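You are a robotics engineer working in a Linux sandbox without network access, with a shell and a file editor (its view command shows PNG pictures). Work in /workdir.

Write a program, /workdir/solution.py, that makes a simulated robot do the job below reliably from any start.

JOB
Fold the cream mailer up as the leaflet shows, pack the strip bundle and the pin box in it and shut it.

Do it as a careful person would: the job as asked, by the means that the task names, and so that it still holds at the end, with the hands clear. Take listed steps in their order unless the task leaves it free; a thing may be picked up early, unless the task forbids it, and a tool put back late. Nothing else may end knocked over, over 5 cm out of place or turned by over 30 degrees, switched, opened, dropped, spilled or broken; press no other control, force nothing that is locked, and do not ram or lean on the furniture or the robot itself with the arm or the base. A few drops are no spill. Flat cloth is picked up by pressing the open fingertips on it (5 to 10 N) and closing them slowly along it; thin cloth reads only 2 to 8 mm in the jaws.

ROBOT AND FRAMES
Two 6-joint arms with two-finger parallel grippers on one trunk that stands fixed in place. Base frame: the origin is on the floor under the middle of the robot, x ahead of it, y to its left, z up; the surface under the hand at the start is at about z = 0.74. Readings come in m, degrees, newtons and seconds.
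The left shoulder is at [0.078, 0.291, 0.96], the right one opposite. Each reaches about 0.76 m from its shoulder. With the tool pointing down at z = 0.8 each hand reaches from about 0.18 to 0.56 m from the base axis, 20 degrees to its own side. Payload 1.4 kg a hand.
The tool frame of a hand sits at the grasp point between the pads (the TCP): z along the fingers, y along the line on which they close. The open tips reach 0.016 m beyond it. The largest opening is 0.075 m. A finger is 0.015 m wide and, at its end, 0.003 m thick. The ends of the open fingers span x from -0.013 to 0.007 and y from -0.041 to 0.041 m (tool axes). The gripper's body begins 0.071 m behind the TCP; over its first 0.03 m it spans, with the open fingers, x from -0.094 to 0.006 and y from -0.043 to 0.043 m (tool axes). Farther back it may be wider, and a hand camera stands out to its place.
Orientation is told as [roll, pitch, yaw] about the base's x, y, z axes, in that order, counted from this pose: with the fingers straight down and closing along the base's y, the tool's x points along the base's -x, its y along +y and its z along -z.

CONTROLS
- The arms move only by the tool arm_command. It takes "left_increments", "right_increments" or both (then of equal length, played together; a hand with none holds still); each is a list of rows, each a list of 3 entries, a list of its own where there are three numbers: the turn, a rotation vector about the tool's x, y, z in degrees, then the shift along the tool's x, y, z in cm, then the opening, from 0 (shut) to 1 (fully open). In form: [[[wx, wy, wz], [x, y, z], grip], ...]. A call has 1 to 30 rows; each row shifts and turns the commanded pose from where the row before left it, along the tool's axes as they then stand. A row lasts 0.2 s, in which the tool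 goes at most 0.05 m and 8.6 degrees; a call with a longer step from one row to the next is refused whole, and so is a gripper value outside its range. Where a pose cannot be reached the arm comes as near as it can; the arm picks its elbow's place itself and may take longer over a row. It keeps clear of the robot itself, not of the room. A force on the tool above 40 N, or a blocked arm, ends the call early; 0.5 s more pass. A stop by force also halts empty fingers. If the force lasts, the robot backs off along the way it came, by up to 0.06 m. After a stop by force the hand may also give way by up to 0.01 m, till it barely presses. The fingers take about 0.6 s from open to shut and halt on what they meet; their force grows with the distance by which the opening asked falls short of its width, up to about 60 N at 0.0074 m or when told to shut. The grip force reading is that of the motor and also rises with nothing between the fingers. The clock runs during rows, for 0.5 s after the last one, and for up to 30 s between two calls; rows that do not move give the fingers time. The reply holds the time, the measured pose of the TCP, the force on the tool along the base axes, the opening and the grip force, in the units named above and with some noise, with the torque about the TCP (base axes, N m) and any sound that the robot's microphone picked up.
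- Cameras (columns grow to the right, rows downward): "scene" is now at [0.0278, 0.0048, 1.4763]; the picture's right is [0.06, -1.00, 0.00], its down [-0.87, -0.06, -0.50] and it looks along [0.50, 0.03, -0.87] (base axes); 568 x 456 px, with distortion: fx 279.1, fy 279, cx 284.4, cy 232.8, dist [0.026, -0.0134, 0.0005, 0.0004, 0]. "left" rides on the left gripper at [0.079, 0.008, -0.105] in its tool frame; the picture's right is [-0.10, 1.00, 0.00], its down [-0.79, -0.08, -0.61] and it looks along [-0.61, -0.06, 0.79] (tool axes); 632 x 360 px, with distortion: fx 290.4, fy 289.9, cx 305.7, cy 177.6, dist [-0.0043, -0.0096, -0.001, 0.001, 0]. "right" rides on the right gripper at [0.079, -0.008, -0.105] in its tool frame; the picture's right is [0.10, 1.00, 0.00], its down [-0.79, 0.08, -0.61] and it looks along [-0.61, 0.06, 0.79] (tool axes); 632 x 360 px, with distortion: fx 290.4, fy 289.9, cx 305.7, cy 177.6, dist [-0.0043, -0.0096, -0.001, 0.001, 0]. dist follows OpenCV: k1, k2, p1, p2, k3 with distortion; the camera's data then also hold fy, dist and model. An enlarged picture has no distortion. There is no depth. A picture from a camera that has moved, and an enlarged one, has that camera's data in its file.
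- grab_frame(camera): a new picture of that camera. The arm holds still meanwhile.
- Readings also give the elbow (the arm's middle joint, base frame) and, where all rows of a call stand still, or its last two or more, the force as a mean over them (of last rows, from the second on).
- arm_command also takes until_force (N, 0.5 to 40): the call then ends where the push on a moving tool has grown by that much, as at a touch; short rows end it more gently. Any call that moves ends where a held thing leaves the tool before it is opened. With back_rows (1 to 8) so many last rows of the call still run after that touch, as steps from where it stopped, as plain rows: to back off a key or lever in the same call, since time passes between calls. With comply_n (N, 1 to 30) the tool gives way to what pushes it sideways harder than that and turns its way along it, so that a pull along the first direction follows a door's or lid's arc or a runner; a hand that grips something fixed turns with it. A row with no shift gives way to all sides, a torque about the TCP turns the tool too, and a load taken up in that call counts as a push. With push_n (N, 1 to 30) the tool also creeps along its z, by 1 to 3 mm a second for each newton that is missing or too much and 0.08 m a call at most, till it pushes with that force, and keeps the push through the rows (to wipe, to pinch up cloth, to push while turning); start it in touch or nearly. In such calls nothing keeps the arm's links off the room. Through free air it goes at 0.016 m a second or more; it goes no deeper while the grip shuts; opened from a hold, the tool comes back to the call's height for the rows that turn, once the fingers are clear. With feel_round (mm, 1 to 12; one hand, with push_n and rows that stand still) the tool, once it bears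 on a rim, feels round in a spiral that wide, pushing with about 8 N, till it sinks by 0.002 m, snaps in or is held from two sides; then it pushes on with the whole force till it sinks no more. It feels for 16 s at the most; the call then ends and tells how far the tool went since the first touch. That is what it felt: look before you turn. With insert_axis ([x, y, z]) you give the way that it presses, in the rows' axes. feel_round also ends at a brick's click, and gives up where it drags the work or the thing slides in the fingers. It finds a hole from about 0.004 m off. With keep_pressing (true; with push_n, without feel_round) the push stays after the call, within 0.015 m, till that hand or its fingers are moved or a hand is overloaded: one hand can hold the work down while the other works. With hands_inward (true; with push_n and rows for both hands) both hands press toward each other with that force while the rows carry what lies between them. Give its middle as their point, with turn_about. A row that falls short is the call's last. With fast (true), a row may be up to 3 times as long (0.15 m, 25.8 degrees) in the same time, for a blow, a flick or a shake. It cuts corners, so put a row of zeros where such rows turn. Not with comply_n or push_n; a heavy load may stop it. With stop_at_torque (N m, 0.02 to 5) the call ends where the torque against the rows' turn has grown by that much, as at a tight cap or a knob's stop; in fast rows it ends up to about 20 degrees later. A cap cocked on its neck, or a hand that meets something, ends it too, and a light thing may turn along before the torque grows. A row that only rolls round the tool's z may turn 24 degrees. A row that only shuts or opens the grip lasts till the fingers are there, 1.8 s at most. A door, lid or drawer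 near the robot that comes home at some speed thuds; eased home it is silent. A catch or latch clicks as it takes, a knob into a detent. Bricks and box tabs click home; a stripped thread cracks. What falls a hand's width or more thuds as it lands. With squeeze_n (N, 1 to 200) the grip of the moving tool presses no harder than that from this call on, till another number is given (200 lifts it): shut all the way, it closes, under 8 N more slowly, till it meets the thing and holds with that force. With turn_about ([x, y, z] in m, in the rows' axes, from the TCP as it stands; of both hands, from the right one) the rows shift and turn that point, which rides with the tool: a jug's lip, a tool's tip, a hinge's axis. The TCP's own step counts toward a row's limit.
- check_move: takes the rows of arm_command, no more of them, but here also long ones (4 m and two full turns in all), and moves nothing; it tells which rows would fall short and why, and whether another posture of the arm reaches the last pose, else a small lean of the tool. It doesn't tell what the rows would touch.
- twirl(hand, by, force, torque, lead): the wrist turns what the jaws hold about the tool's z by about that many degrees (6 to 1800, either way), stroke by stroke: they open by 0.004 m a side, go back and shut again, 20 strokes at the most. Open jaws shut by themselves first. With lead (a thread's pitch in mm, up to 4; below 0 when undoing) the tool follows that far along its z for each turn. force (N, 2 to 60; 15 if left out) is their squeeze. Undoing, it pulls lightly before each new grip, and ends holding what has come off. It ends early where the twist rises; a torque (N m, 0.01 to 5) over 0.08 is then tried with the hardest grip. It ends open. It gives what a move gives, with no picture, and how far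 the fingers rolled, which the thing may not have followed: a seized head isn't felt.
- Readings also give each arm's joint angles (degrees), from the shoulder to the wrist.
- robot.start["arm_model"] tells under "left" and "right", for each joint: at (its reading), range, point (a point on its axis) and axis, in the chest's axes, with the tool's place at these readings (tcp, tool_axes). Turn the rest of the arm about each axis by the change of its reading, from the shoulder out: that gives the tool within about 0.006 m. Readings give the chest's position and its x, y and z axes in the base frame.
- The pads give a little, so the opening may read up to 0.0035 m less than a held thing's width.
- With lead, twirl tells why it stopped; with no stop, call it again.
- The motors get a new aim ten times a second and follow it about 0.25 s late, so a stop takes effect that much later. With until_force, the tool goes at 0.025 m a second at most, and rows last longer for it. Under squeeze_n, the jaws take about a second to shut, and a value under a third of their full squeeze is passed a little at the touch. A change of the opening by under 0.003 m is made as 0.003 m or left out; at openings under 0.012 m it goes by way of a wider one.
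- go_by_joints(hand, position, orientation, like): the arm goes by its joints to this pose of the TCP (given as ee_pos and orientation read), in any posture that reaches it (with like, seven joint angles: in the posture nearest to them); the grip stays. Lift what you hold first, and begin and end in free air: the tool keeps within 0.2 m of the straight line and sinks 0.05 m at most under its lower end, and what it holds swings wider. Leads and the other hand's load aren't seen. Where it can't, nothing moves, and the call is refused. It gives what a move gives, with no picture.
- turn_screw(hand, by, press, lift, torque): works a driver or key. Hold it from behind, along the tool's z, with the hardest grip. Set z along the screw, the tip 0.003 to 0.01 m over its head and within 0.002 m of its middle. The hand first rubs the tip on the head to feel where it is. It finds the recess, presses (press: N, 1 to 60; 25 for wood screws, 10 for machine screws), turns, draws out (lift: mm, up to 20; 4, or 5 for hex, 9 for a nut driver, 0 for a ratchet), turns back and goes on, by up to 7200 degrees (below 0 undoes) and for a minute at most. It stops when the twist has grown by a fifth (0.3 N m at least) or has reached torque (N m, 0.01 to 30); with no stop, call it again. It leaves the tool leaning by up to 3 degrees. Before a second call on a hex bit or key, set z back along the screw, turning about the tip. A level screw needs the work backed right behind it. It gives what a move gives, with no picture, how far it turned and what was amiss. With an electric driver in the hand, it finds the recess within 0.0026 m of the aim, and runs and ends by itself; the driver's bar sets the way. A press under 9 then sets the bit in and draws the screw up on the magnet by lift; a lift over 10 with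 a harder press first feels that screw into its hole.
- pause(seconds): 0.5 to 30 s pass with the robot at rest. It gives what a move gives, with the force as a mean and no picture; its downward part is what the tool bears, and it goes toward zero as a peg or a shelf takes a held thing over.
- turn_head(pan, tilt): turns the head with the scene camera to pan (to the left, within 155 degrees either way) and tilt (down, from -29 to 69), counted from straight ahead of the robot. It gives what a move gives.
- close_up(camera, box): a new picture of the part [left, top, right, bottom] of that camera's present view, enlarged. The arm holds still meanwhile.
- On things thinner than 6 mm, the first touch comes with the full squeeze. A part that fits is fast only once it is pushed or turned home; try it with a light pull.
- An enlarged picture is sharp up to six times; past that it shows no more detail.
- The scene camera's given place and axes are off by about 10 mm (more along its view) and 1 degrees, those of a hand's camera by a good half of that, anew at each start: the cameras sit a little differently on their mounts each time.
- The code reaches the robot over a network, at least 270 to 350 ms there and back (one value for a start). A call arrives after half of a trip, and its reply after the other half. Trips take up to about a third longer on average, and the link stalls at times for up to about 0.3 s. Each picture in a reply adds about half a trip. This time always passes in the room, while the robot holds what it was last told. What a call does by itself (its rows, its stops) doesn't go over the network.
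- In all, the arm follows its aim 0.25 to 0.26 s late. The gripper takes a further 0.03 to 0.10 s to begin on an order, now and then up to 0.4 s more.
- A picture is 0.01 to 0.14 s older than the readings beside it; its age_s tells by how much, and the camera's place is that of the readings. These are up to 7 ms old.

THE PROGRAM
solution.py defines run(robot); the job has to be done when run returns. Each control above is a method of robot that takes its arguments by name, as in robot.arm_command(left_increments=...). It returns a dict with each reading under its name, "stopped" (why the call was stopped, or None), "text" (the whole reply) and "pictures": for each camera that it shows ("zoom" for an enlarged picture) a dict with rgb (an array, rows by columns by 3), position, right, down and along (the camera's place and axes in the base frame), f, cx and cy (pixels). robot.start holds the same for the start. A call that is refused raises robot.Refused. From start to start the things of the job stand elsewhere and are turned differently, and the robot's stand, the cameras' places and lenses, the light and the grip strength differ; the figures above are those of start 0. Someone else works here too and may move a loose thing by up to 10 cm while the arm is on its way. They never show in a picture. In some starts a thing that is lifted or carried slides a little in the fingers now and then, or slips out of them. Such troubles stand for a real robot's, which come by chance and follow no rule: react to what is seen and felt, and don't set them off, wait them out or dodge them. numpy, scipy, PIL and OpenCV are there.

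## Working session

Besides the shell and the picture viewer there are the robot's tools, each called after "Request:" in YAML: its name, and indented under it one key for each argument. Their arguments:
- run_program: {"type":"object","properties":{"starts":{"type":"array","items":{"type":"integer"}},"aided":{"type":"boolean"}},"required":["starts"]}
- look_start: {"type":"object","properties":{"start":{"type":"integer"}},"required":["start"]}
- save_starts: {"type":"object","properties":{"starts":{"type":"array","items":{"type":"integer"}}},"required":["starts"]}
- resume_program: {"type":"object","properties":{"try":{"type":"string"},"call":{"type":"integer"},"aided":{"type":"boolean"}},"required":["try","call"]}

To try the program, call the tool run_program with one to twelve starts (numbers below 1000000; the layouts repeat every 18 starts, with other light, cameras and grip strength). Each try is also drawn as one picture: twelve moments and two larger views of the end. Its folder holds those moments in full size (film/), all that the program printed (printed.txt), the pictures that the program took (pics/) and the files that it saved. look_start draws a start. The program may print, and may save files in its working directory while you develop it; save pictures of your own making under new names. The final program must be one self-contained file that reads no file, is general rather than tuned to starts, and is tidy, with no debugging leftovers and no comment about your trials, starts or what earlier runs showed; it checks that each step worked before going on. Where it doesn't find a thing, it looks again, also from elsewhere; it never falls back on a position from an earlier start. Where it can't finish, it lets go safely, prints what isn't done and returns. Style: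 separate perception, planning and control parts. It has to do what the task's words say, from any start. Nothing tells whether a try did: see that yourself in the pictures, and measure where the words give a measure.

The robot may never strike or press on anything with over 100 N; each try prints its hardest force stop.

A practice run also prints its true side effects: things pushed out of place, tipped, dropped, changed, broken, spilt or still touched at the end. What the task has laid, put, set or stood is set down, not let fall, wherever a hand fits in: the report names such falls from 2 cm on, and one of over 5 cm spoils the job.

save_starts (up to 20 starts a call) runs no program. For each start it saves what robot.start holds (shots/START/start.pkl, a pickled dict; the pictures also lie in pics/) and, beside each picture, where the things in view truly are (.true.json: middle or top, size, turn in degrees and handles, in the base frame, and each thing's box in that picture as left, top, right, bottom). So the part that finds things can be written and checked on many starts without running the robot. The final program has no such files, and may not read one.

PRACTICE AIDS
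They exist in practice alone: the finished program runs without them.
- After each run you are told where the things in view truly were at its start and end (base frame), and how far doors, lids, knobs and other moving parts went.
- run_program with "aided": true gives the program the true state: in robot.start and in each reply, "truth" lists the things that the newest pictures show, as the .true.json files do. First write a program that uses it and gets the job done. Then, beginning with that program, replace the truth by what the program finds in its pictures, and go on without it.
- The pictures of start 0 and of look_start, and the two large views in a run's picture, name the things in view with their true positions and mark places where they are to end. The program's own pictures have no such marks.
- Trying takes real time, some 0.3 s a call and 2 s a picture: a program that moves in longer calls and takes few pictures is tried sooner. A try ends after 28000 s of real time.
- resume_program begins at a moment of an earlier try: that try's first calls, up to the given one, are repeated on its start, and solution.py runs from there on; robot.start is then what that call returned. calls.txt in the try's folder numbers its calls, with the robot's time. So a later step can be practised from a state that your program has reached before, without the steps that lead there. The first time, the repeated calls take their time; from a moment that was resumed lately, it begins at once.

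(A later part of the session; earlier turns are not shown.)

Request:
run_program:
  starts: [138,139,140,141,142,143,144,145,146,147]

```text
start 138: the program ran to its end; ended at 750 s after 272 calls; force stops 0; side effects: none; picture: runs/099_start138/film.png
truly, at the start (base frame, m): cream mailer middle [0.396, 0.21, 0.741], turned 9.0 degrees; strip bundle middle [0.318, -0.092, 0.756], turned 101.0 degrees; cream mailer inside top [0.396, 0.214, 0.743], turned 9.0 degrees; pin box middle [0.406, -0.074, 0.756], turned 94.0 degrees; cream mailer left outer wall middle [0.275, 0.191, 0.741], turned to -0.0 degrees (shut 90.0, open 0.0); cream mailer left back ear middle [0.27, 0.276, 0.741], turned to 0.0 degrees (shut 90.0, open 0.0); cream mailer back wall middle [0.383, 0.295, 0.741], turned to -0.0 degrees (shut 90.0, open 0.0); cream mailer left wall top middle [0.242, 0.186, 0.741], turned to 0.0 degrees (shut 90.0, open 0.0); black order tray middle [0.362, -0.085, 0.745], turned 98.0 degrees; cream mailer left inner wall middle [0.21, 0.181, 0.741], turned to 0.0 degrees (shut 90.0, open 0.0); cream mailer left front ear middle [0.296, 0.108, 0.741], turned to -0.0 degrees (shut 90.0, open 0.0); cream mailer front wall middle [0.41, 0.125, 0.741], turned to 0.0 degrees (shut 90.0, open 0.0); cream mailer left lid wing middle [0.267, 0.363, 0.741], turned to 0.0 degrees (shut 90.0, open 0.0); cream mailer lid middle [0.37, 0.378, 0.741], turned to -0.0 degrees (shut 90.0, open 0.0); cream mailer right back ear middle [0.496, 0.311, 0.741], turned to 0.0 degrees (shut 90.0, open 0.0); cream mailer right outer wall middle [0.518, 0.229, 0.741], turned to -0.0 degrees (shut 90.0, open 0.0)
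truly, at the end (base frame, m): cream mailer middle [0.424, 0.192, 0.741], turned -98.0 degrees; pin box middle [0.409, 0.201, 0.751], turned 81.0 degrees; cream mailer left wall top middle [0.437, 0.281, 0.801], turned to 78.8 degrees (shut 90.0, open 0.0); cream mailer left outer wall middle [0.438, 0.284, 0.771], turned to 89.6 degrees (shut 90.0, open 0.0); cream mailer left inner wall middle [0.437, 0.277, 0.773], turned to 100.3 degrees (shut 90.0, open 0.0); cream mailer left lid wing middle [0.436, 0.272, 0.777], turned to 92.2 degrees (shut 90.0, open 0.0); cream mailer front wall middle [0.368, 0.2, 0.771], turned to 89.1 degrees (shut 90.0, open 0.0); cream mailer tuck flap middle [0.371, 0.2, 0.77], turned to 88.5 degrees (shut 90.0, open 0.0); cream mailer lid middle [0.424, 0.192, 0.798], turned to 91.1 degrees (shut 90.0, open 0.0)
truly, parts that move: cream mailer left outer wall turns from 90 (shut) to 0 (open) degrees: -0 at the start, -0 to 90.5 on the way, 89.6 at the end; cream mailer left back ear turns from 90 (shut) to 0 (open) degrees: 0 at the start, -29.8 to 167.4 on the way, 89.5 at the end; cream mailer back wall turns from 90 (shut) to 0 (open) degrees: -0 at the start, -0.1 to 148.8 on the way, 91.3 at the end; cream mailer left wall top turns from 90 (shut) to 0 (open) degrees: 0 at the start, 0 to 98.8 on the way, 78.8 at the end; cream mailer left inner wall turns from 90 (shut) to 0 (open) degrees: 0 at the start, 0 to 110.4 on the way, 100.3 at the end; cream mailer left front ear turns from 90 (shut) to 0 (open) degrees: -0 at the start, -0 to 161.3 on the way, 89.5 at the end; cream mailer front wall turns from 90 (shut) to 0 (open) degrees: 0 at the start, 0 to 99.8 on the way, 89.1 at the end; cream mailer left lid wing turns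 from 90 (shut) to 0 (open) degrees: 0 at the start, -0.8 to 157 on the way, 92.2 at the end
The mailer is folded, packed and shut.

start 139: the program ran to its end; ended at 709 s after 265 calls; force stops 0; side effects: none; picture: runs/099_start139/film.png
truly, at the start (base frame, m): cream mailer middle [0.359, 0.182, 0.741], turned -30.0 degrees; strip bundle middle [0.409, -0.133, 0.756], turned -95.0 degrees; cream mailer inside top [0.361, 0.185, 0.743], turned -30.0 degrees; pin box middle [0.319, -0.125, 0.756], turned -102.0 degrees; cream mailer front wall middle [0.316, 0.108, 0.741], turned to 0.0 degrees (shut 90.0, open 0.0); cream mailer back wall middle [0.403, 0.256, 0.741], turned to -0.0 degrees (shut 90.0, open 0.0); cream mailer left outer wall middle [0.253, 0.244, 0.741], turned to -0.0 degrees (shut 90.0, open 0.0); cream mailer left front ear middle [0.217, 0.167, 0.741], turned to -0.0 degrees (shut 90.0, open 0.0); cream mailer left back ear middle [0.303, 0.313, 0.741], turned to 0.0 degrees (shut 90.0, open 0.0); cream mailer left wall top middle [0.225, 0.261, 0.741], turned to -0.0 degrees (shut 90.0, open 0.0); cream mailer right outer wall middle [0.465, 0.12, 0.741], turned to -0.0 degrees (shut 90.0, open 0.0); cream mailer right front ear middle [0.416, 0.051, 0.741], turned to -0.0 degrees (shut 90.0, open 0.0); cream mailer right back ear middle [0.501, 0.197, 0.741], turned to 0.0 degrees (shut 90.0, open 0.0); cream mailer left inner wall middle [0.197, 0.277, 0.741], turned to 0.0 degrees (shut 90.0, open 0.0); cream mailer lid middle [0.445, 0.329, 0.741], turned to -0.0 degrees (shut 90.0, open 0.0); cream mailer right wall top middle [0.494, 0.103, 0.741], turned to 0.0 degrees (shut 90.0, open 0.0)
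truly, at the end (base frame, m): cream mailer middle [0.391, 0.181, 0.741], turned -93.0 degrees; pin box middle [0.374, 0.189, 0.751], turned -93.0 degrees; cream mailer left wall top middle [0.396, 0.271, 0.801], turned to 80.3 degrees (shut 90.0, open 0.0); cream mailer left outer wall middle [0.396, 0.275, 0.771], turned to 89.6 degrees (shut 90.0, open 0.0); cream mailer left inner wall middle [0.396, 0.268, 0.773], turned to 98.9 degrees (shut 90.0, open 0.0); cream mailer left lid wing middle [0.396, 0.264, 0.777], turned to 89.0 degrees (shut 90.0, open 0.0); cream mailer front wall middle [0.334, 0.185, 0.771], turned to 89.1 degrees (shut 90.0, open 0.0); cream mailer tuck flap middle [0.337, 0.185, 0.77], turned to 88.4 degrees (shut 90.0, open 0.0); cream mailer lid middle [0.391, 0.181, 0.798], turned to 91.1 degrees (shut 90.0, open 0.0)
truly, parts that move: cream mailer front wall turns from 90 (shut) to 0 (open) degrees: 0 at the start, 0 to 101 on the way, 89.1 at the end; cream mailer back wall turns from 90 (shut) to 0 (open) degrees: -0 at the start, -0.1 to 149 on the way, 91.3 at the end; cream mailer left outer wall turns from 90 (shut) to 0 (open) degrees: -0 at the start, -0.1 to 90.4 on the way, 89.6 at the end; cream mailer left front ear turns from 90 (shut) to 0 (open) degrees: -0 at the start, -0 to 169.3 on the way, 89.5 at the end; cream mailer left back ear turns from 90 (shut) to 0 (open) degrees: 0 at the start, -30.7 to 156.4 on the way, 89.5 at the end; cream mailer left wall top turns from 90 (shut) to 0 (open) degrees: -0 at the start, -0 to 98.6 on the way, 80.3 at the end; cream mailer right outer wall turns from 90 (shut) to 0 (open) degrees: -0 at the start, -0 to 90.4 on the way, 89.6 at the end; cream mailer right front ear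 turns from 90 (shut) to 0 (open) degrees: -0 at the start, -0 to 164.4 on the way, 89.5 at the end
The mailer is folded, packed and shut.

start 140: the program ran to its end; ended at 750 s after 282 calls; force stops 1, the hardest at 40 N; side effects: none; picture: runs/099_start140/film.png
truly, at the start (base frame, m): cream mailer middle [0.474, 0.283, 0.741], turned 10.0 degrees; strip bundle middle [0.447, -0.03, 0.756], turned 90.0 degrees; cream mailer inside top [0.473, 0.287, 0.743], turned 10.0 degrees; pin box middle [0.537, -0.03, 0.756], turned 83.0 degrees; cream mailer left inner wall middle [0.288, 0.251, 0.741], turned to 0.0 degrees (shut 90.0, open 0.0); cream mailer left wall top middle [0.32, 0.257, 0.741], turned to 0.0 degrees (shut 90.0, open 0.0); cream mailer left outer wall middle [0.353, 0.263, 0.741], turned to -0.0 degrees (shut 90.0, open 0.0); cream mailer left back ear middle [0.346, 0.347, 0.741], turned to 0.0 degrees (shut 90.0, open 0.0); cream mailer left front ear middle [0.375, 0.181, 0.741], turned to -0.0 degrees (shut 90.0, open 0.0); cream mailer left lid wing middle [0.342, 0.435, 0.741], turned to 0.0 degrees (shut 90.0, open 0.0); cream mailer back wall middle [0.459, 0.368, 0.741], turned to -0.0 degrees (shut 90.0, open 0.0); cream mailer front wall middle [0.488, 0.199, 0.741], turned to 0.0 degrees (shut 90.0, open 0.0); cream mailer lid middle [0.445, 0.451, 0.741], turned to -0.0 degrees (shut 90.0, open 0.0); cream mailer right outer wall middle [0.595, 0.304, 0.741], turned to -0.0 degrees (shut 90.0, open 0.0); cream mailer tuck flap middle [0.431, 0.531, 0.741], turned to -0.0 degrees (shut 90.0, open 0.0); cream mailer right front ear middle [0.601, 0.22, 0.741], turned to -0.0 degrees (shut 90.0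, open 0.0)
truly, at the end (base frame, m): cream mailer middle [0.402, 0.179, 0.741], turned -94.0 degrees; pin box middle [0.384, 0.183, 0.751], turned 86.0 degrees; cream mailer left wall top middle [0.408, 0.269, 0.801], turned to 79.1 degrees (shut 90.0, open 0.0); cream mailer left outer wall middle [0.408, 0.273, 0.771], turned to 89.6 degrees (shut 90.0, open 0.0); cream mailer left inner wall middle [0.407, 0.265, 0.773], turned to 100.1 degrees (shut 90.0, open 0.0); cream mailer left lid wing middle [0.407, 0.261, 0.777], turned to 89.5 degrees (shut 90.0, open 0.0); cream mailer front wall middle [0.345, 0.183, 0.771], turned to 89.1 degrees (shut 90.0, open 0.0); cream mailer tuck flap middle [0.348, 0.183, 0.77], turned to 88.5 degrees (shut 90.0, open 0.0); cream mailer lid middle [0.402, 0.179, 0.798], turned to 91.1 degrees (shut 90.0, open 0.0)
truly, parts that move: cream mailer left inner wall turns from 90 (shut) to 0 (open) degrees: 0 at the start, 0 to 109.3 on the way, 100.1 at the end; cream mailer left wall top turns from 90 (shut) to 0 (open) degrees: 0 at the start, 0 to 98.2 on the way, 79.1 at the end; cream mailer left outer wall turns from 90 (shut) to 0 (open) degrees: -0 at the start, -0 to 90.4 on the way, 89.6 at the end; cream mailer left back ear turns from 90 (shut) to 0 (open) degrees: 0 at the start, -29.6 to 161.2 on the way, 89.5 at the end; cream mailer left front ear turns from 90 (shut) to 0 (open) degrees: -0 at the start, -0 to 167.4 on the way, 89.5 at the end; cream mailer left lid wing turns from 90 (shut) to 0 (open) degrees: 0 at the start, -0.1 to 152.6 on the way, 89.5 at the end; cream mailer back wall turns from 90 (shut) to 0 (open) degrees: -0 at the start, -0.1 to 148.7 on the way, 91.3 at the end; cream mailer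 front wall turns from 90 (shut) to 0 (open) degrees: 0 at the start, 0 to 98.3 on the way, 89.1 at the end
raise the front wall: the arm was stopped: stopped in row 14 (left hand): the force on the tool passed its limit at 40 N (the readings are from after the stop); the commanded pose is now the measured one
The mailer is folded, packed and shut.

start 141: the program ran to its end; ended at 823 s after 312 calls; force stops 0; side effects: none; picture: runs/099_start141/film.png
truly, at the start (base frame, m): cream mailer middle [0.33, 0.17, 0.741], turned -126.0 degrees; strip bundle middle [0.324, -0.154, 0.756], turned -35.0 degrees; cream mailer inside top [0.334, 0.168, 0.743], turned -126.0 degrees; pin box middle [0.273, -0.229, 0.756], turned -42.0 degrees; cream mailer right outer wall middle [0.258, 0.071, 0.741], turned to -0.0 degrees (shut 90.0, open 0.0); cream mailer back wall middle [0.4, 0.119, 0.741], turned to -0.0 degrees (shut 90.0, open 0.0); cream mailer right back ear middle [0.331, 0.027, 0.741], turned to 0.0 degrees (shut 90.0, open 0.0); cream mailer front wall middle [0.261, 0.221, 0.741], turned to 0.0 degrees (shut 90.0, open 0.0); cream mailer right wall top middle [0.239, 0.044, 0.741], turned to 0.0 degrees (shut 90.0, open 0.0); cream mailer right front ear middle [0.194, 0.127, 0.741], turned to -0.0 degrees (shut 90.0, open 0.0); cream mailer right inner wall middle [0.22, 0.018, 0.741], turned to 0.0 degrees (shut 90.0, open 0.0); cream mailer lid middle [0.468, 0.07, 0.741], turned to -0.0 degrees (shut 90.0, open 0.0); cream mailer right lid wing middle [0.408, -0.015, 0.741], turned to 0.0 degrees (shut 90.0, open 0.0); cream mailer left outer wall middle [0.403, 0.27, 0.741], turned to -0.0 degrees (shut 90.0, open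 0.0); cream mailer left back ear middle [0.466, 0.213, 0.741], turned to 0.0 degrees (shut 90.0, open 0.0); black order tray middle [0.296, -0.19, 0.745], turned -38.0 degrees
truly, at the end (base frame, m): cream mailer middle [0.393, 0.191, 0.741], turned -92.0 degrees; pin box middle [0.377, 0.198, 0.751], turned 88.0 degrees; cream mailer left wall top middle [0.396, 0.281, 0.801], turned to 80.3 degrees (shut 90.0, open 0.0); cream mailer left outer wall middle [0.396, 0.284, 0.771], turned to 89.6 degrees (shut 90.0, open 0.0); cream mailer left inner wall middle [0.396, 0.277, 0.773], turned to 98.9 degrees (shut 90.0, open 0.0); cream mailer left lid wing middle [0.396, 0.272, 0.777], turned to 93.0 degrees (shut 90.0, open 0.0); cream mailer front wall middle [0.336, 0.193, 0.771], turned to 89.1 degrees (shut 90.0, open 0.0); cream mailer tuck flap middle [0.339, 0.193, 0.77], turned to 88.5 degrees (shut 90.0, open 0.0); black order tray middle [0.296, -0.19, 0.745], turned -38.0 degrees; cream mailer lid middle [0.393, 0.191, 0.798], turned to 91.1 degrees (shut 90.0, open 0.0)
truly, parts that move: cream mailer right outer wall turns from 90 (shut) to 0 (open) degrees: -0 at the start, -0 to 90.4 on the way, 89.6 at the end; cream mailer back wall turns from 90 (shut) to 0 (open) degrees: -0 at the start, -0.1 to 148.7 on the way, 91.3 at the end; cream mailer right back ear turns from 90 (shut) to 0 (open) degrees: 0 at the start, -13.3 to 156.3 on the way, 89.5 at the end; cream mailer front wall turns from 90 (shut) to 0 (open) degrees: 0 at the start, 0 to 100.2 on the way, 89.1 at the end; cream mailer right wall top turns from 90 (shut) to 0 (open) degrees: 0 at the start, -0.2 to 97.6 on the way, 79.5 at the end; cream mailer right front ear turns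 from 90 (shut) to 0 (open) degrees: -0 at the start, -0 to 165.1 on the way, 89.5 at the end; cream mailer right inner wall turns from 90 (shut) to 0 (open) degrees: 0 at the start, 0 to 111 on the way, 99.7 at the end; cream mailer lid turns from 90 (shut) to 0 (open) degrees: -0 at the start, -8.9 to 91.1 on the way, 91.1 at the end
The mailer is folded, packed and shut.

start 142: the program ran to its end; ended at 821 s after 318 calls; force stops 0; side effects: none; picture: runs/099_start142/film.png
truly, at the start (base frame, m): cream mailer middle [0.365, 0.235, 0.741], turned -33.0 degrees; strip bundle middle [0.405, -0.117, 0.756], turned -153.0 degrees; cream mailer inside top [0.367, 0.239, 0.743], turned -33.0 degrees; pin box middle [0.364, -0.036, 0.756], turned -160.0 degrees; cream mailer left outer wall middle [0.262, 0.303, 0.741], turned to -0.0 degrees (shut 90.0, open 0.0); cream mailer front wall middle [0.318, 0.164, 0.741], turned to 0.0 degrees (shut 90.0, open 0.0); cream mailer left front ear middle [0.222, 0.228, 0.741], turned to -0.0 degrees (shut 90.0, open 0.0); cream mailer left wall top middle [0.235, 0.321, 0.741], turned to 0.0 degrees (shut 90.0, open 0.0); cream mailer back wall middle [0.412, 0.307, 0.741], turned to -0.0 degrees (shut 90.0, open 0.0); cream mailer left back ear middle [0.316, 0.369, 0.741], turned to 0.0 degrees (shut 90.0, open 0.0); cream mailer left inner wall middle [0.208, 0.339, 0.741], turned to 0.0 degrees (shut 90.0, open 0.0); cream mailer right outer wall middle [0.468, 0.168, 0.741], turned to -0.0 degrees (shut 90.0, open 0.0); cream mailer right front ear middle [0.414, 0.102, 0.741], turned to -0.0 degrees (shut 90.0, open 0.0); cream mailer right back ear middle [0.507, 0.243, 0.741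], turned to 0.0 degrees (shut 90.0, open 0.0); cream mailer lid middle [0.459, 0.378, 0.741], turned to -0.0 degrees (shut 90.0, open 0.0); cream mailer left lid wing middle [0.373, 0.435, 0.741], turned to 0.0 degrees (shut 90.0, open 0.0)
truly, at the end (base frame, m): cream mailer middle [0.39, 0.18, 0.741], turned -96.0 degrees; pin box middle [0.372, 0.183, 0.751], turned -98.0 degrees; cream mailer left wall top middle [0.4, 0.27, 0.801], turned to 79.6 degrees (shut 90.0, open 0.0); cream mailer left outer wall middle [0.401, 0.273, 0.771], turned to 89.6 degrees (shut 90.0, open 0.0); cream mailer left inner wall middle [0.4, 0.266, 0.773], turned to 99.6 degrees (shut 90.0, open 0.0); cream mailer left lid wing middle [0.4, 0.261, 0.777], turned to 91.7 degrees (shut 90.0, open 0.0); cream mailer front wall middle [0.334, 0.186, 0.771], turned to 89.1 degrees (shut 90.0, open 0.0); cream mailer tuck flap middle [0.337, 0.186, 0.77], turned to 88.4 degrees (shut 90.0, open 0.0); cream mailer lid middle [0.391, 0.18, 0.798], turned to 91.1 degrees (shut 90.0, open 0.0)
truly, parts that move: cream mailer left outer wall turns from 90 (shut) to 0 (open) degrees: -0 at the start, -0.1 to 90.4 on the way, 89.6 at the end; cream mailer front wall turns from 90 (shut) to 0 (open) degrees: 0 at the start, 0 to 101.1 on the way, 89.1 at the end; cream mailer left front ear turns from 90 (shut) to 0 (open) degrees: -0 at the start, -0 to 167.9 on the way, 89.5 at the end; cream mailer left wall top turns from 90 (shut) to 0 (open) degrees: 0 at the start, 0 to 98.6 on the way, 79.6 at the end; cream mailer back wall turns from 90 (shut) to 0 (open) degrees: -0 at the start, -0 to 148.5 on the way, 91.3 at the end; cream mailer left back ear turns from 90 (shut) to 0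 (open) degrees: 0 at the start, -28.8 to 159.5 on the way, 89.5 at the end; cream mailer left inner wall turns from 90 (shut) to 0 (open) degrees: 0 at the start, -0.1 to 110 on the way, 99.6 at the end; cream mailer right outer wall turns from 90 (shut) to 0 (open) degrees: -0 at the start, -0 to 90.4 on the way, 89.6 at the end
pack the strip bundle: the right hand does not hold the strip bundle
The mailer is folded, packed and shut.

start 143: the program crashed; ended at 9 s after 5 calls; force stops 0; side effects: none; picture: runs/099_start143/film.png
truly, at the start (base frame, m): cream mailer middle [0.431, 0.253, 0.741], turned 24.0 degrees; strip bundle middle [0.418, -0.074, 0.756], turned -153.0 degrees; cream mailer inside top [0.43, 0.257, 0.743], turned 24.0 degrees; pin box middle [0.376, 0.006, 0.756], turned -160.0 degrees; cream mailer left back ear middle [0.292, 0.283, 0.741], turned to 0.0 degrees (shut 90.0, open 0.0); cream mailer back wall middle [0.396, 0.332, 0.741], turned to -0.0 degrees (shut 90.0, open 0.0); cream mailer left outer wall middle [0.319, 0.202, 0.741], turned to -0.0 degrees (shut 90.0, open 0.0); cream mailer left wall top middle [0.289, 0.189, 0.741], turned to 0.0 degrees (shut 90.0, open 0.0); cream mailer left lid wing middle [0.267, 0.367, 0.741], turned to 0.0 degrees (shut 90.0, open 0.0); cream mailer lid middle [0.362, 0.408, 0.741], turned to -0.0 degrees (shut 90.0, open 0.0); cream mailer left inner wall middle [0.26, 0.176, 0.741], turned to 0.0 degrees (shut 90.0, open 0.0); cream mailer left front ear middle [0.361, 0.129, 0.741], turned to -0.0 degrees (shut 90.0, open 0.0); cream mailer front wall middle [0.467, 0.175, 0.741], turned to 0.0 degrees (shut 90.0, open 0.0); cream mailer right back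 ear middle [0.501, 0.377, 0.741], turned to 0.0 degrees (shut 90.0, open 0.0); cream mailer tuck flap middle [0.328, 0.482, 0.741], turned to -0.0 degrees (shut 90.0, open 0.0); cream mailer right lid wing middle [0.456, 0.452, 0.741], turned to 0.0 degrees (shut 90.0, open 0.0)
truly, at the end (base frame, m): cream mailer middle [0.431, 0.253, 0.741], turned 24.0 degrees; strip bundle middle [0.418, -0.074, 0.756], turned -153.0 degrees; cream mailer inside top [0.43, 0.257, 0.743], turned 24.0 degrees; pin box middle [0.376, 0.006, 0.756], turned -160.0 degrees; cream mailer tuck flap middle [0.328, 0.482, 0.741], turned to -0.0 degrees (shut 90.0, open 0.0); cream mailer left lid wing middle [0.267, 0.367, 0.741], turned to 0.0 degrees (shut 90.0, open 0.0); cream mailer lid middle [0.362, 0.408, 0.741], turned to -0.0 degrees (shut 90.0, open 0.0); cream mailer left back ear middle [0.292, 0.283, 0.741], turned to 0.0 degrees (shut 90.0, open 0.0); cream mailer back wall middle [0.396, 0.332, 0.741], turned to -0.0 degrees (shut 90.0, open 0.0); cream mailer right lid wing middle [0.456, 0.452, 0.741], turned to 0.0 degrees (shut 90.0, open 0.0); cream mailer left outer wall middle [0.319, 0.202, 0.741], turned to -0.0 degrees (shut 90.0, open 0.0); cream mailer right back ear middle [0.501, 0.377, 0.741], turned to 0.0 degrees (shut 90.0, open 0.0); cream mailer left wall top middle [0.289, 0.189, 0.741], turned to 0.0 degrees (shut 90.0, open 0.0); cream mailer left inner wall middle [0.26, 0.176, 0.741], turned to 0.0 degrees (shut 90.0, open 0.0)
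truly, parts that move: cream mailer left back ear turns from 90 (shut) to 0 (open) degrees: 0 at the start, 0 to 0 on the way, 0 at the end; cream mailer back wall turns from 90 (shut) to 0 (open) degrees: -0 at the start, -0 to -0 on the way, -0 at the end; cream mailer left outer wall turns from 90 (shut) to 0 (open) degrees: -0 at the start, -0 to -0 on the way, -0 at the end; cream mailer left wall top turns from 90 (shut) to 0 (open) degrees: 0 at the start, 0 to 0 on the way, 0 at the end; cream mailer left lid wing turns from 90 (shut) to 0 (open) degrees: 0 at the start, 0 to 0 on the way, 0 at the end; cream mailer lid turns from 90 (shut) to 0 (open) degrees: -0 at the start, -0 to -0 on the way, -0 at the end; cream mailer left inner wall turns from 90 (shut) to 0 (open) degrees: 0 at the start, 0 to 0 on the way, 0 at the end; cream mailer left front ear turns from 90 (shut) to 0 (open) degrees: -0 at the start, -0 to -0 on the way, -0 at the end
find the mailer and the things to pack: a thing to pack is not to be seen
Traceback (most recent call last):
  File "solution.py", line 2066, in attempt
    step.action()
    ~~~~~~~~~~~^^
  File "solution.py", line 1686, in survey
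    self.eyes.survey(self.pans[-1])
    ~~~~~~~~~~~~~~~~^^^^^^^^^^^^^^^
  File "solution.py", line 732, in survey
    raise Trouble('a thing to pack is not to be seen')
<run_path>.Trouble: a thing to pack is not to be seen

During handling of the above exception, another exception occurred:

Traceback (most recent call last):
  File "solution.py", line 2095, in run
    undone = list(itertools.dropwhile(job.attempt, job.steps()))
  File "solution.py", line 2070, in attempt
    self.clear(keep_hold=tried % 2 == 0)
    ~~~~~~~~~~^^^^^^^^^^^^^^^^^^^^^^^^^^
  File "solution.py", line 2056, in clear
    action(arm)
    ~~~~~~^^^^^
  File "solution.py", line 2043, in withdraw
    near = self.box and self.room(arm).gaps(arm, arm.wanted, width)[0] < 0.015
                        ~~~~~~~~~~~~~~~~~~~^^^^^^^^^^^^^^^^^^^^^^^^
  File "solution.py", line 851, in gaps
    gaps = np.array([self.tree.query(centres, distance_upper_bound=0.12)[0] - HALF, self.around.clearance(centres),
                                                                                    ^^^^^^^^^^^^^^^^^^^^^
AttributeError: 'NoneType' object has no attribute 'clearance'

start 144: the program ran to its end; ended at 800 s after 303 calls; force stops 0; side effects: none; picture: runs/099_start144/film.png
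truly, at the start (base frame, m): cream mailer middle [0.307, 0.161, 0.741], turned -86.0 degrees; strip bundle middle [0.25, -0.2, 0.756], turned 88.0 degrees; cream mailer inside top [0.311, 0.161, 0.743], turned -86.0 degrees; pin box middle [0.34, -0.203, 0.756], turned 81.0 degrees; cream mailer back wall middle [0.393, 0.167, 0.741], turned to -0.0 degrees (shut 90.0, open 0.0); cream mailer right inner wall middle [0.319, -0.027, 0.741], turned to 0.0 degrees (shut 90.0, open 0.0); cream mailer right wall top middle [0.317, 0.006, 0.741], turned to 0.0 degrees (shut 90.0, open 0.0); cream mailer left back ear middle [0.384, 0.281, 0.741], turned to 0.0 degrees (shut 90.0, open 0.0); cream mailer lid middle [0.477, 0.172, 0.741], turned to -0.0 degrees (shut 90.0, open 0.0); black order tray middle [0.295, -0.204, 0.745], turned 85.0 degrees; cream mailer left outer wall middle [0.299, 0.284, 0.741], turned to -0.0 degrees (shut 90.0, open 0.0); cream mailer right outer wall middle [0.315, 0.038, 0.741], turned to -0.0 degrees (shut 90.0, open 0.0); cream mailer left lid wing middle [0.471, 0.276, 0.741], turned to 0.0 degrees (shut 90.0, open 0.0); cream mailer right back ear middle [0.399, 0.052, 0.741], turned to 0.0 degrees (shut 90.0, open 0.0); cream mailer left wall top middle [0.297, 0.317, 0.741], turned to 0.0 degrees (shut 90.0, open 0.0); cream mailer right front ear middle [0.23, 0.041, 0.741], turned to -0.0 degrees (shut 90.0, open 0.0)
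truly, at the end (base frame, m): cream mailer middle [0.397, 0.181, 0.741], turned -96.0 degrees; pin box middle [0.38, 0.184, 0.751], turned 85.0 degrees; cream mailer left wall top middle [0.406, 0.271, 0.801], turned to 80.6 degrees (shut 90.0, open 0.0); cream mailer left outer wall middle [0.406, 0.274, 0.771], turned to 89.6 degrees (shut 90.0, open 0.0); cream mailer left inner wall middle [0.405, 0.267, 0.773], turned to 98.7 degrees (shut 90.0, open 0.0); cream mailer left lid wing middle [0.405, 0.262, 0.777], turned to 91.5 degrees (shut 90.0, open 0.0); black order tray middle [0.295, -0.204, 0.745], turned 85.0 degrees; cream mailer front wall middle [0.34, 0.187, 0.771], turned to 89.1 degrees (shut 90.0, open 0.0); cream mailer tuck flap middle [0.343, 0.186, 0.77], turned to 88.4 degrees (shut 90.0, open 0.0); cream mailer lid middle [0.397, 0.181, 0.798], turned to 91.1 degrees (shut 90.0, open 0.0)
truly, parts that move: cream mailer back wall turns from 90 (shut) to 0 (open) degrees: -0 at the start, -0 to 148.8 on the way, 91.3 at the end; cream mailer right inner wall turns from 90 (shut) to 0 (open) degrees: 0 at the start, -0.1 to 110.3 on the way, 99.1 at the end; cream mailer right wall top turns from 90 (shut) to 0 (open) degrees: 0 at the start, 0 to 95.9 on the way, 80.1 at the end; cream mailer left back ear turns from 90 (shut) to 0 (open) degrees: 0 at the start, -29.9 to 158.5 on the way, 89.5 at the end; cream mailer lid turns from 90 (shut) to 0 (open) degrees: -0 at the start, -10.3 to 91.1 on the way, 91.1 at the end; cream mailer left outer wall turns from 90 (shut) to 0 (open) degrees: -0 at the start, -0.1 to 90.4 on the way, 89.6 at the end; cream mailer right outer wall turns from 90 (shut) to 0 (open) degrees: -0 at the start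, -0 to 90.4 on the way, 89.6 at the end; cream mailer left lid wing turns from 90 (shut) to 0 (open) degrees: 0 at the start, -0.4 to 155.8 on the way, 91.5 at the end
The mailer is folded, packed and shut.

start 145: the program ran to its end; ended at 804 s after 302 calls; force stops 0; side effects: none; picture: runs/099_start145/film.png
truly, at the start (base frame, m): cream mailer middle [0.453, 0.213, 0.741], turned -110.0 degrees; strip bundle middle [0.465, -0.154, 0.756], turned -77.0 degrees; cream mailer inside top [0.457, 0.212, 0.743], turned -110.0 degrees; pin box middle [0.377, -0.175, 0.756], turned -84.0 degrees; cream mailer front wall middle [0.373, 0.243, 0.741], turned to 0.0 degrees (shut 90.0, open 0.0); cream mailer right front ear middle [0.334, 0.135, 0.741], turned to -0.0 degrees (shut 90.0, open 0.0); cream mailer right outer wall middle [0.41, 0.098, 0.741], turned to -0.0 degrees (shut 90.0, open 0.0); cream mailer left front ear middle [0.414, 0.351, 0.741], turned to -0.0 degrees (shut 90.0, open 0.0); cream mailer right wall top middle [0.399, 0.067, 0.741], turned to 0.0 degrees (shut 90.0, open 0.0); cream mailer right inner wall middle [0.387, 0.037, 0.741], turned to 0.0 degrees (shut 90.0, open 0.0); cream mailer left outer wall middle [0.496, 0.329, 0.741], turned to -0.0 degrees (shut 90.0, open 0.0); cream mailer back wall middle [0.534, 0.183, 0.741], turned to -0.0 degrees (shut 90.0, open 0.0); cream mailer right back ear middle [0.492, 0.076, 0.741], turned to 0.0 degrees (shut 90.0, open 0.0); cream mailer left wall top middle [0.507, 0.36, 0.741], turned to 0.0 degrees (shut 90.0, open 0.0); cream mailer left inner wall middle [0.519, 0.39, 0.741], turned to 0.0 degrees (shut 90.0, open 0.0); cream mailer left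 back ear middle [0.572, 0.292, 0.741], turned to 0.0 degrees (shut 90.0, open 0.0)
truly, at the end (base frame, m): cream mailer middle [0.384, 0.194, 0.741], turned -92.0 degrees; pin box middle [0.369, 0.2, 0.751], turned -94.0 degrees; cream mailer left wall top middle [0.388, 0.284, 0.801], turned to 78.9 degrees (shut 90.0, open 0.0); cream mailer left outer wall middle [0.388, 0.287, 0.771], turned to 89.6 degrees (shut 90.0, open 0.0); cream mailer left inner wall middle [0.388, 0.28, 0.773], turned to 100.3 degrees (shut 90.0, open 0.0); cream mailer left lid wing middle [0.388, 0.274, 0.777], turned to 94.2 degrees (shut 90.0, open 0.0); cream mailer front wall middle [0.327, 0.196, 0.771], turned to 89.1 degrees (shut 90.0, open 0.0); cream mailer tuck flap middle [0.33, 0.196, 0.77], turned to 88.4 degrees (shut 90.0, open 0.0); cream mailer lid middle [0.385, 0.193, 0.798], turned to 91.1 degrees (shut 90.0, open 0.0)
truly, parts that move: cream mailer front wall turns from 90 (shut) to 0 (open) degrees: 0 at the start, 0 to 100.6 on the way, 89.1 at the end; cream mailer right front ear turns from 90 (shut) to 0 (open) degrees: -0 at the start, -0 to 160.5 on the way, 89.5 at the end; cream mailer right outer wall turns from 90 (shut) to 0 (open) degrees: -0 at the start, -0 to 90.4 on the way, 89.6 at the end; cream mailer left front ear turns from 90 (shut) to 0 (open) degrees: -0 at the start, -0 to 167.7 on the way, 89.5 at the end; cream mailer right wall top turns from 90 (shut) to 0 (open) degrees: 0 at the start, -0.1 to 95 on the way, 79.7 at the end; cream mailer right inner wall turns from 90 (shut) to 0 (open) degrees: 0 at the start, 0 to 110.3 on the way, 99.5 at the end; cream mailer left outer wall turns from 90 (shut) to 0 (open) degrees: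 -0 at the start, -0 to 90.4 on the way, 89.6 at the end; cream mailer back wall turns from 90 (shut) to 0 (open) degrees: -0 at the start, -0.1 to 148.7 on the way, 91.3 at the end
The mailer is folded, packed and shut.

start 146: the program ran to its end; ended at 799 s after 300 calls; force stops 0; side effects: none; picture: runs/099_start146/film.png
truly, at the start (base frame, m): cream mailer middle [0.408, 0.201, 0.741], turned 61.0 degrees; strip bundle middle [0.37, -0.144, 0.756], turned 113.0 degrees; cream mailer inside top [0.404, 0.203, 0.743], turned 61.0 degrees; pin box middle [0.453, -0.108, 0.756], turned 106.0 degrees; cream mailer back wall middle [0.333, 0.244, 0.741], turned to -0.0 degrees (shut 90.0, open 0.0); cream mailer lid middle [0.259, 0.285, 0.741], turned to -0.0 degrees (shut 90.0, open 0.0); cream mailer left back ear middle [0.278, 0.143, 0.741], turned to 0.0 degrees (shut 90.0, open 0.0); cream mailer left lid wing middle [0.208, 0.195, 0.741], turned to 0.0 degrees (shut 90.0, open 0.0); cream mailer right back ear middle [0.39, 0.343, 0.741], turned to 0.0 degrees (shut 90.0, open 0.0); cream mailer right lid wing middle [0.31, 0.376, 0.741], turned to 0.0 degrees (shut 90.0, open 0.0); cream mailer tuck flap middle [0.189, 0.325, 0.741], turned to -0.0 degrees (shut 90.0, open 0.0); cream mailer left outer wall middle [0.347, 0.094, 0.741], turned to -0.0 degrees (shut 90.0, open 0.0); cream mailer right outer wall middle [0.468, 0.308, 0.741], turned to -0.0 degrees (shut 90.0, open 0.0); cream mailer left wall top middle [0.331, 0.066, 0.741], turned to 0.0 degrees (shut 90.0, open 0.0); cream mailer front wall middle [0.482, 0.159, 0.741], turned to 0.0 degrees (shut 90.0, open 0.0); cream mailer right wall top middle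 [0.484, 0.337, 0.741], turned to 0.0 degrees (shut 90.0, open 0.0)
truly, at the end (base frame, m): cream mailer middle [0.416, 0.18, 0.741], turned -99.0 degrees; pin box middle [0.4, 0.19, 0.751], turned 79.0 degrees; cream mailer left wall top middle [0.43, 0.269, 0.801], turned to 79.3 degrees (shut 90.0, open 0.0); cream mailer left outer wall middle [0.43, 0.273, 0.771], turned to 89.6 degrees (shut 90.0, open 0.0); cream mailer left inner wall middle [0.429, 0.266, 0.773], turned to 99.9 degrees (shut 90.0, open 0.0); cream mailer left lid wing middle [0.429, 0.26, 0.777], turned to 92.7 degrees (shut 90.0, open 0.0); cream mailer front wall middle [0.359, 0.189, 0.771], turned to 89.1 degrees (shut 90.0, open 0.0); cream mailer tuck flap middle [0.362, 0.189, 0.77], turned to 88.5 degrees (shut 90.0, open 0.0); cream mailer lid middle [0.416, 0.18, 0.798], turned to 91.1 degrees (shut 90.0, open 0.0)
truly, parts that move: cream mailer back wall turns from 90 (shut) to 0 (open) degrees: -0 at the start, -0.1 to 148.4 on the way, 91.3 at the end; cream mailer lid turns from 90 (shut) to 0 (open) degrees: -0 at the start, -9.6 to 91.1 on the way, 91.1 at the end; cream mailer left back ear turns from 90 (shut) to 0 (open) degrees: 0 at the start, -28.4 to 163.9 on the way, 89.5 at the end; cream mailer left lid wing turns from 90 (shut) to 0 (open) degrees: 0 at the start, 0 to 157.7 on the way, 92.7 at the end; cream mailer right back ear turns from 90 (shut) to 0 (open) degrees: 0 at the start, -12.8 to 156.3 on the way, 89.5 at the end; cream mailer right lid wing turns from 90 (shut) to 0 (open) degrees: 0 at the start, 0 to 151.9 on the way, 89.1 at the end; cream mailer tuck flap turns from 90 (shut) to 0 (open) degrees: -0 at the start, -0.8 to 131.8 on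 the way, 88.5 at the end; cream mailer left outer wall turns from 90 (shut) to 0 (open) degrees: -0 at the start, -0 to 90.5 on the way, 89.6 at the end
The mailer is folded, packed and shut.

start 147: the program ran to its end; ended at 725 s after 267 calls; force stops 0; side effects: none; picture: runs/099_start147/film.png
truly, at the start (base frame, m): cream mailer middle [0.464, 0.073, 0.741], turned 5.0 degrees; strip bundle middle [0.38, -0.204, 0.756], turned 105.0 degrees; cream mailer inside top [0.463, 0.077, 0.743], turned 5.0 degrees; pin box middle [0.467, -0.181, 0.756], turned 98.0 degrees; cream mailer left back ear middle [0.341, 0.147, 0.741], turned to 0.0 degrees (shut 90.0, open 0.0); cream mailer left wall top middle [0.308, 0.059, 0.741], turned to 0.0 degrees (shut 90.0, open 0.0); cream mailer left outer wall middle [0.341, 0.062, 0.741], turned to -0.0 degrees (shut 90.0, open 0.0); cream mailer left inner wall middle [0.276, 0.056, 0.741], turned to 0.0 degrees (shut 90.0, open 0.0); cream mailer left lid wing middle [0.345, 0.234, 0.741], turned to 0.0 degrees (shut 90.0, open 0.0); cream mailer back wall middle [0.456, 0.159, 0.741], turned to -0.0 degrees (shut 90.0, open 0.0); cream mailer left front ear middle [0.357, -0.022, 0.741], turned to -0.0 degrees (shut 90.0, open 0.0); cream mailer lid middle [0.448, 0.243, 0.741], turned to -0.0 degrees (shut 90.0, open 0.0); cream mailer front wall middle [0.472, -0.012, 0.741], turned to 0.0 degrees (shut 90.0, open 0.0); cream mailer tuck flap middle [0.44, 0.324, 0.741], turned to -0.0 degrees (shut 90.0, open 0.0); cream mailer right back ear middle [0.57, 0.168, 0.741], turned to 0.0 degrees (shut 90.0, open 0.0); cream mailer right lid wing middle [0.551, 0.254, 0.741], turned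 to 0.0 degrees (shut 90.0, open 0.0)
truly, at the end (base frame, m): cream mailer middle [0.396, 0.191, 0.741], turned -95.0 degrees; pin box middle [0.381, 0.199, 0.751], turned 87.0 degrees; cream mailer left wall top middle [0.403, 0.281, 0.801], turned to 80.4 degrees (shut 90.0, open 0.0); cream mailer left outer wall middle [0.404, 0.284, 0.771], turned to 89.6 degrees (shut 90.0, open 0.0); cream mailer left inner wall middle [0.403, 0.277, 0.773], turned to 98.8 degrees (shut 90.0, open 0.0); cream mailer left lid wing middle [0.403, 0.273, 0.777], turned to 89.0 degrees (shut 90.0, open 0.0); cream mailer front wall middle [0.339, 0.196, 0.771], turned to 89.1 degrees (shut 90.0, open 0.0); cream mailer tuck flap middle [0.342, 0.195, 0.77], turned to 88.5 degrees (shut 90.0, open 0.0); cream mailer lid middle [0.396, 0.191, 0.798], turned to 91.1 degrees (shut 90.0, open 0.0)
truly, parts that move: cream mailer left back ear turns from 90 (shut) to 0 (open) degrees: 0 at the start, -30 to 161.3 on the way, 89.5 at the end; cream mailer left wall top turns from 90 (shut) to 0 (open) degrees: 0 at the start, 0 to 98.8 on the way, 80.4 at the end; cream mailer left outer wall turns from 90 (shut) to 0 (open) degrees: -0 at the start, -0 to 90.4 on the way, 89.6 at the end; cream mailer left inner wall turns from 90 (shut) to 0 (open) degrees: 0 at the start, -0.1 to 105.5 on the way, 98.8 at the end; cream mailer left lid wing turns from 90 (shut) to 0 (open) degrees: 0 at the start, 0 to 150.3 on the way, 89 at the end; cream mailer back wall turns from 90 (shut) to 0 (open) degrees: -0 at the start, -0.1 to 148.8 on the way, 91.3 at the end; cream mailer left front ear turns from 90 (shut) to 0 (open) degrees: -0 at the start, -0 to 167.2 on the way, 89.5 at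 the end; cream mailer lid turns from 90 (shut) to 0 (open) degrees: -0 at the start, -10.5 to 91.1 on the way, 91.1 at the end
The mailer is folded, packed and shut.
```

```bash
cd /workdir; ls runs/099_start143/pics; sed -n '/^def item_/,/^class Surroundings/p;/^def find_item/,/^class Surroundings/p' src/c_vision.py | awk '!s[$0]++' | head -90; python3 tools.py -c 1 -s 2 runs/099_start143/pics/005_scene.png
```

```text
000_left.json
000_left.png
000_right.json
000_right.png
000_scene.json
000_scene.png
005_scene.json
005_scene.png
006_zoom.json
006_zoom.png
def find_item(name, view, T, reach):
    """Where a thing to pack lies, within reach of a pose: the bundle has two red ends, the pin box is blue. None if it does not show."""
    length, width, height = np.array(ITEMS[name]) / 2
    slab = lambda a, b, margin=0: block((a - margin, b + margin), (-width - margin, width + margin), (-height, height))
    parts = [(slab(-length, length, 9), -0.6), (slab(-length, length), 1)]
    if name == 'strip bundle':
        score, parts = (view.redness - 0.4) / 0.15, parts + [(slab(-0.3 * length, 0.3 * length), 0)]
    else:
        score = view.blue / 7
    lettering = 1 + 2 * round(0.0035 * view.f[0] / np.linalg.norm(view.local(T[:3, 3])))
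    score = np.clip(ndimage.grey_closing(score, max(3, lettering)), -1, 1)
    T, _ = match_parts(view, score, parts, T, np.arange(0, 180, 6), reach, 0.003)
    T, fit = match_parts(view, score, parts, T, np.arange(-7, 7.1, 1), 0.012, 0.001)
    return T if fit > (0.3 if reach < 0.2 else 0.45) else None

class Surroundings:
```

View /workdir/tmp/a.png

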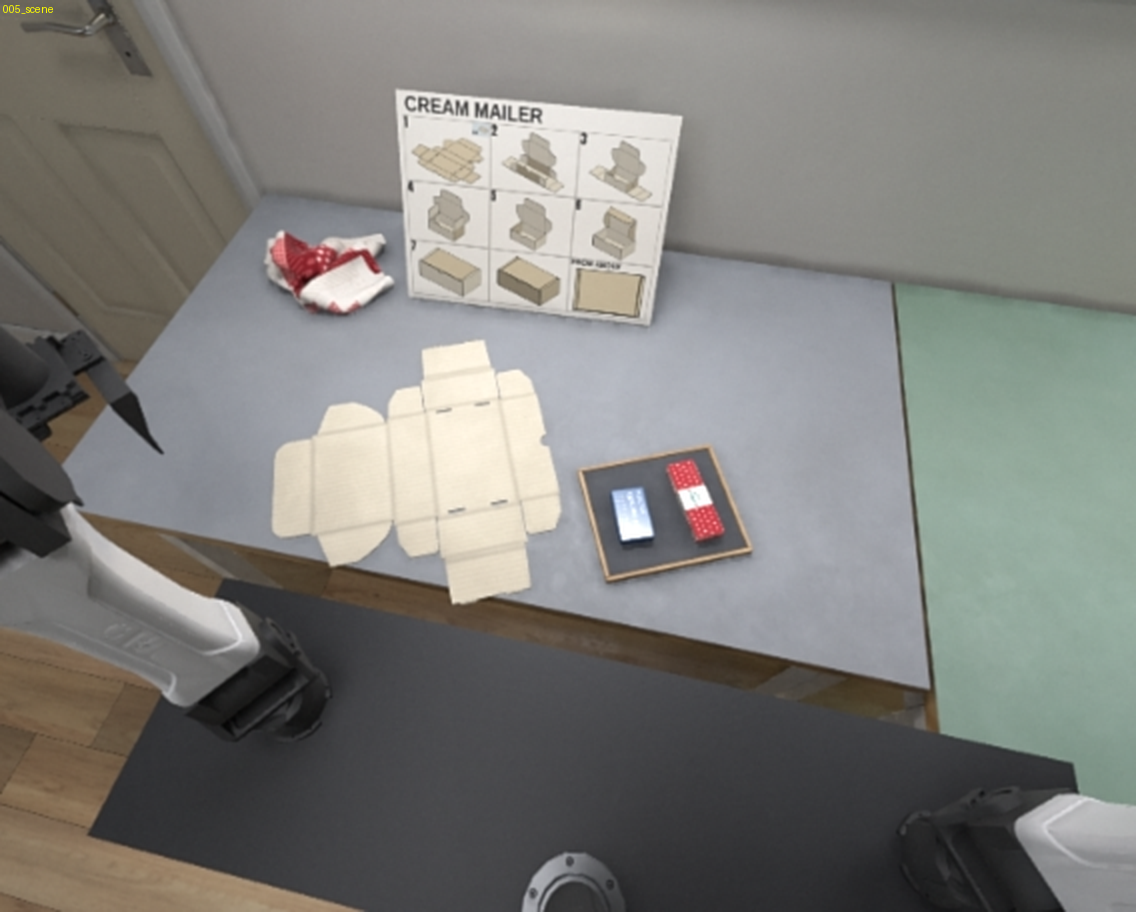

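```bash
cd /workdir; sed -n '/    def weigh/,/^    def [a-z]/p;/    def table_tint/,/^    def [a-z]/p' src/c_vision.py; grep -n "self.light\|self.tint\|self.redness\|self.blue\|self.smooth" src/c_vision.py | head -20; sed -n '/^def match_parts/,/^def /p' src/c_vision.py; ls runs/*/find_*.pkl | wc -l; ls tmp/*find* tmp/*item* 2>/dev/null
```

```text
    def table_tint(self, parts=()):
        """The tint of the bare table in this camera's pictures."""
        uv = self.project(lattice(np.arange(0.28, 0.62, 0.005), np.arange(-0.3, 0.6, 0.005), [TABLE]).reshape(-1, 3))
        uv = uv[self.open_at(uv) & (self.sample(self.cover(parts).astype(float), uv) == 0)]
        if len(uv) < 50:
            raise Trouble('the table is not in view')
        return np.percentile(self.sample(self.tint, uv), 35)

    def weigh(self, table_tint):
    def weigh(self, table_tint):
        """Tells card from table: it is warmer in colour, or so bright that it has lost its colour. Glare also pales what is blue."""
        self.warm = self.tint - table_tint + 0.25 * np.clip((self.smooth[..., 0] - 232) / 23, 0, 1)
        self.card = np.clip((self.warm - 0.08) / 0.04, -1, 1)
        blue = self.smooth[..., 2] + 25
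        self.blue = blue * (1 - np.exp(self.tint - table_tint)) - np.interp(blue, (190, 260), (17, 0))
        return self

    def hide_balls(self, balls):
21:        self.smooth = cv2.GaussianBlur(self.rgb.astype(np.float32), (0, 0), 0.7)
22:        logs = np.log(self.smooth + 25)
23:        self.light, self.tint, self.redness = logs[..., 0], logs[..., 0] - logs[..., 2], logs[..., 0] - logs[..., 1]
24:        self.warm = self.card = self.blue = None
85:        return np.percentile(self.sample(self.tint, uv), 35)
89:        self.warm = self.tint - table_tint + 0.25 * np.clip((self.smooth[..., 0] - 232) / 23, 0, 1)
91:        blue = self.smooth[..., 2] + 25
92:        self.blue = blue * (1 - np.exp(self.tint - table_tint)) - np.interp(blue, (190, 260), (17, 0))
def match_parts(view, score, parts, T, turns, reach, step):
    """Shifts and turns a thing, made of (convex part, weight), to where it covers the highest scores. Gives its pose and how well it fits."""
    eye, centre = view.T[:3, 3], T[:3, 3]
    shadow = lambda P: ((eye + (P - eye) * (centre[2] - eye[2]) / (P[:, 2:] - eye[2]) - centre) / step)[:, 1::-1]
    trials = [swung(Z, angle, centre) @ T for angle in turns]
    shadows = [[(shadow(carried(trial, part)), weight) for part, weight in parts] for trial in trials]
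    n, m = math.ceil(max(np.abs(uv).max() for shapes in shadows for uv, _ in shapes)), math.ceil(reach / step)
    axis = np.arange(-n - m, n + m + 1) * step
    places = centre + lattice(axis, axis, [0])[:, :, 0]
    uv = view.project(places)
    seen = view.open_at(uv) & (view.local(places)[..., 2] > 0.02)
    field, results = (view.sample(score, uv) * seen).astype(np.float32), []
    for trial, shapes in zip(trials, shadows):
        template = np.zeros((2 * n + 1, 2 * n + 1), np.float32)
        for outline, weight in shapes:
            paint(template, outline + n, weight)
        _, top, _, (j, i) = cv2.minMaxLoc(cv2.matchTemplate(field, template, cv2.TM_CCORR))
        patch = np.s_[i:i + 2 * n + 1, j:j + 2 * n + 1]
        fit = min(np.sum(weights * field[patch]) / np.sum(np.abs(weights) * np.maximum(seen[patch], 0.4)) for weights in (template, template > 0))
        results.append((top, shifted(trial, np.array([i - m, j - m, 0]) * step), fit))
    return max(results, key=lambda result: result[0])[1:]


def find_mailer(mailer, view, reach, turns):
235
```

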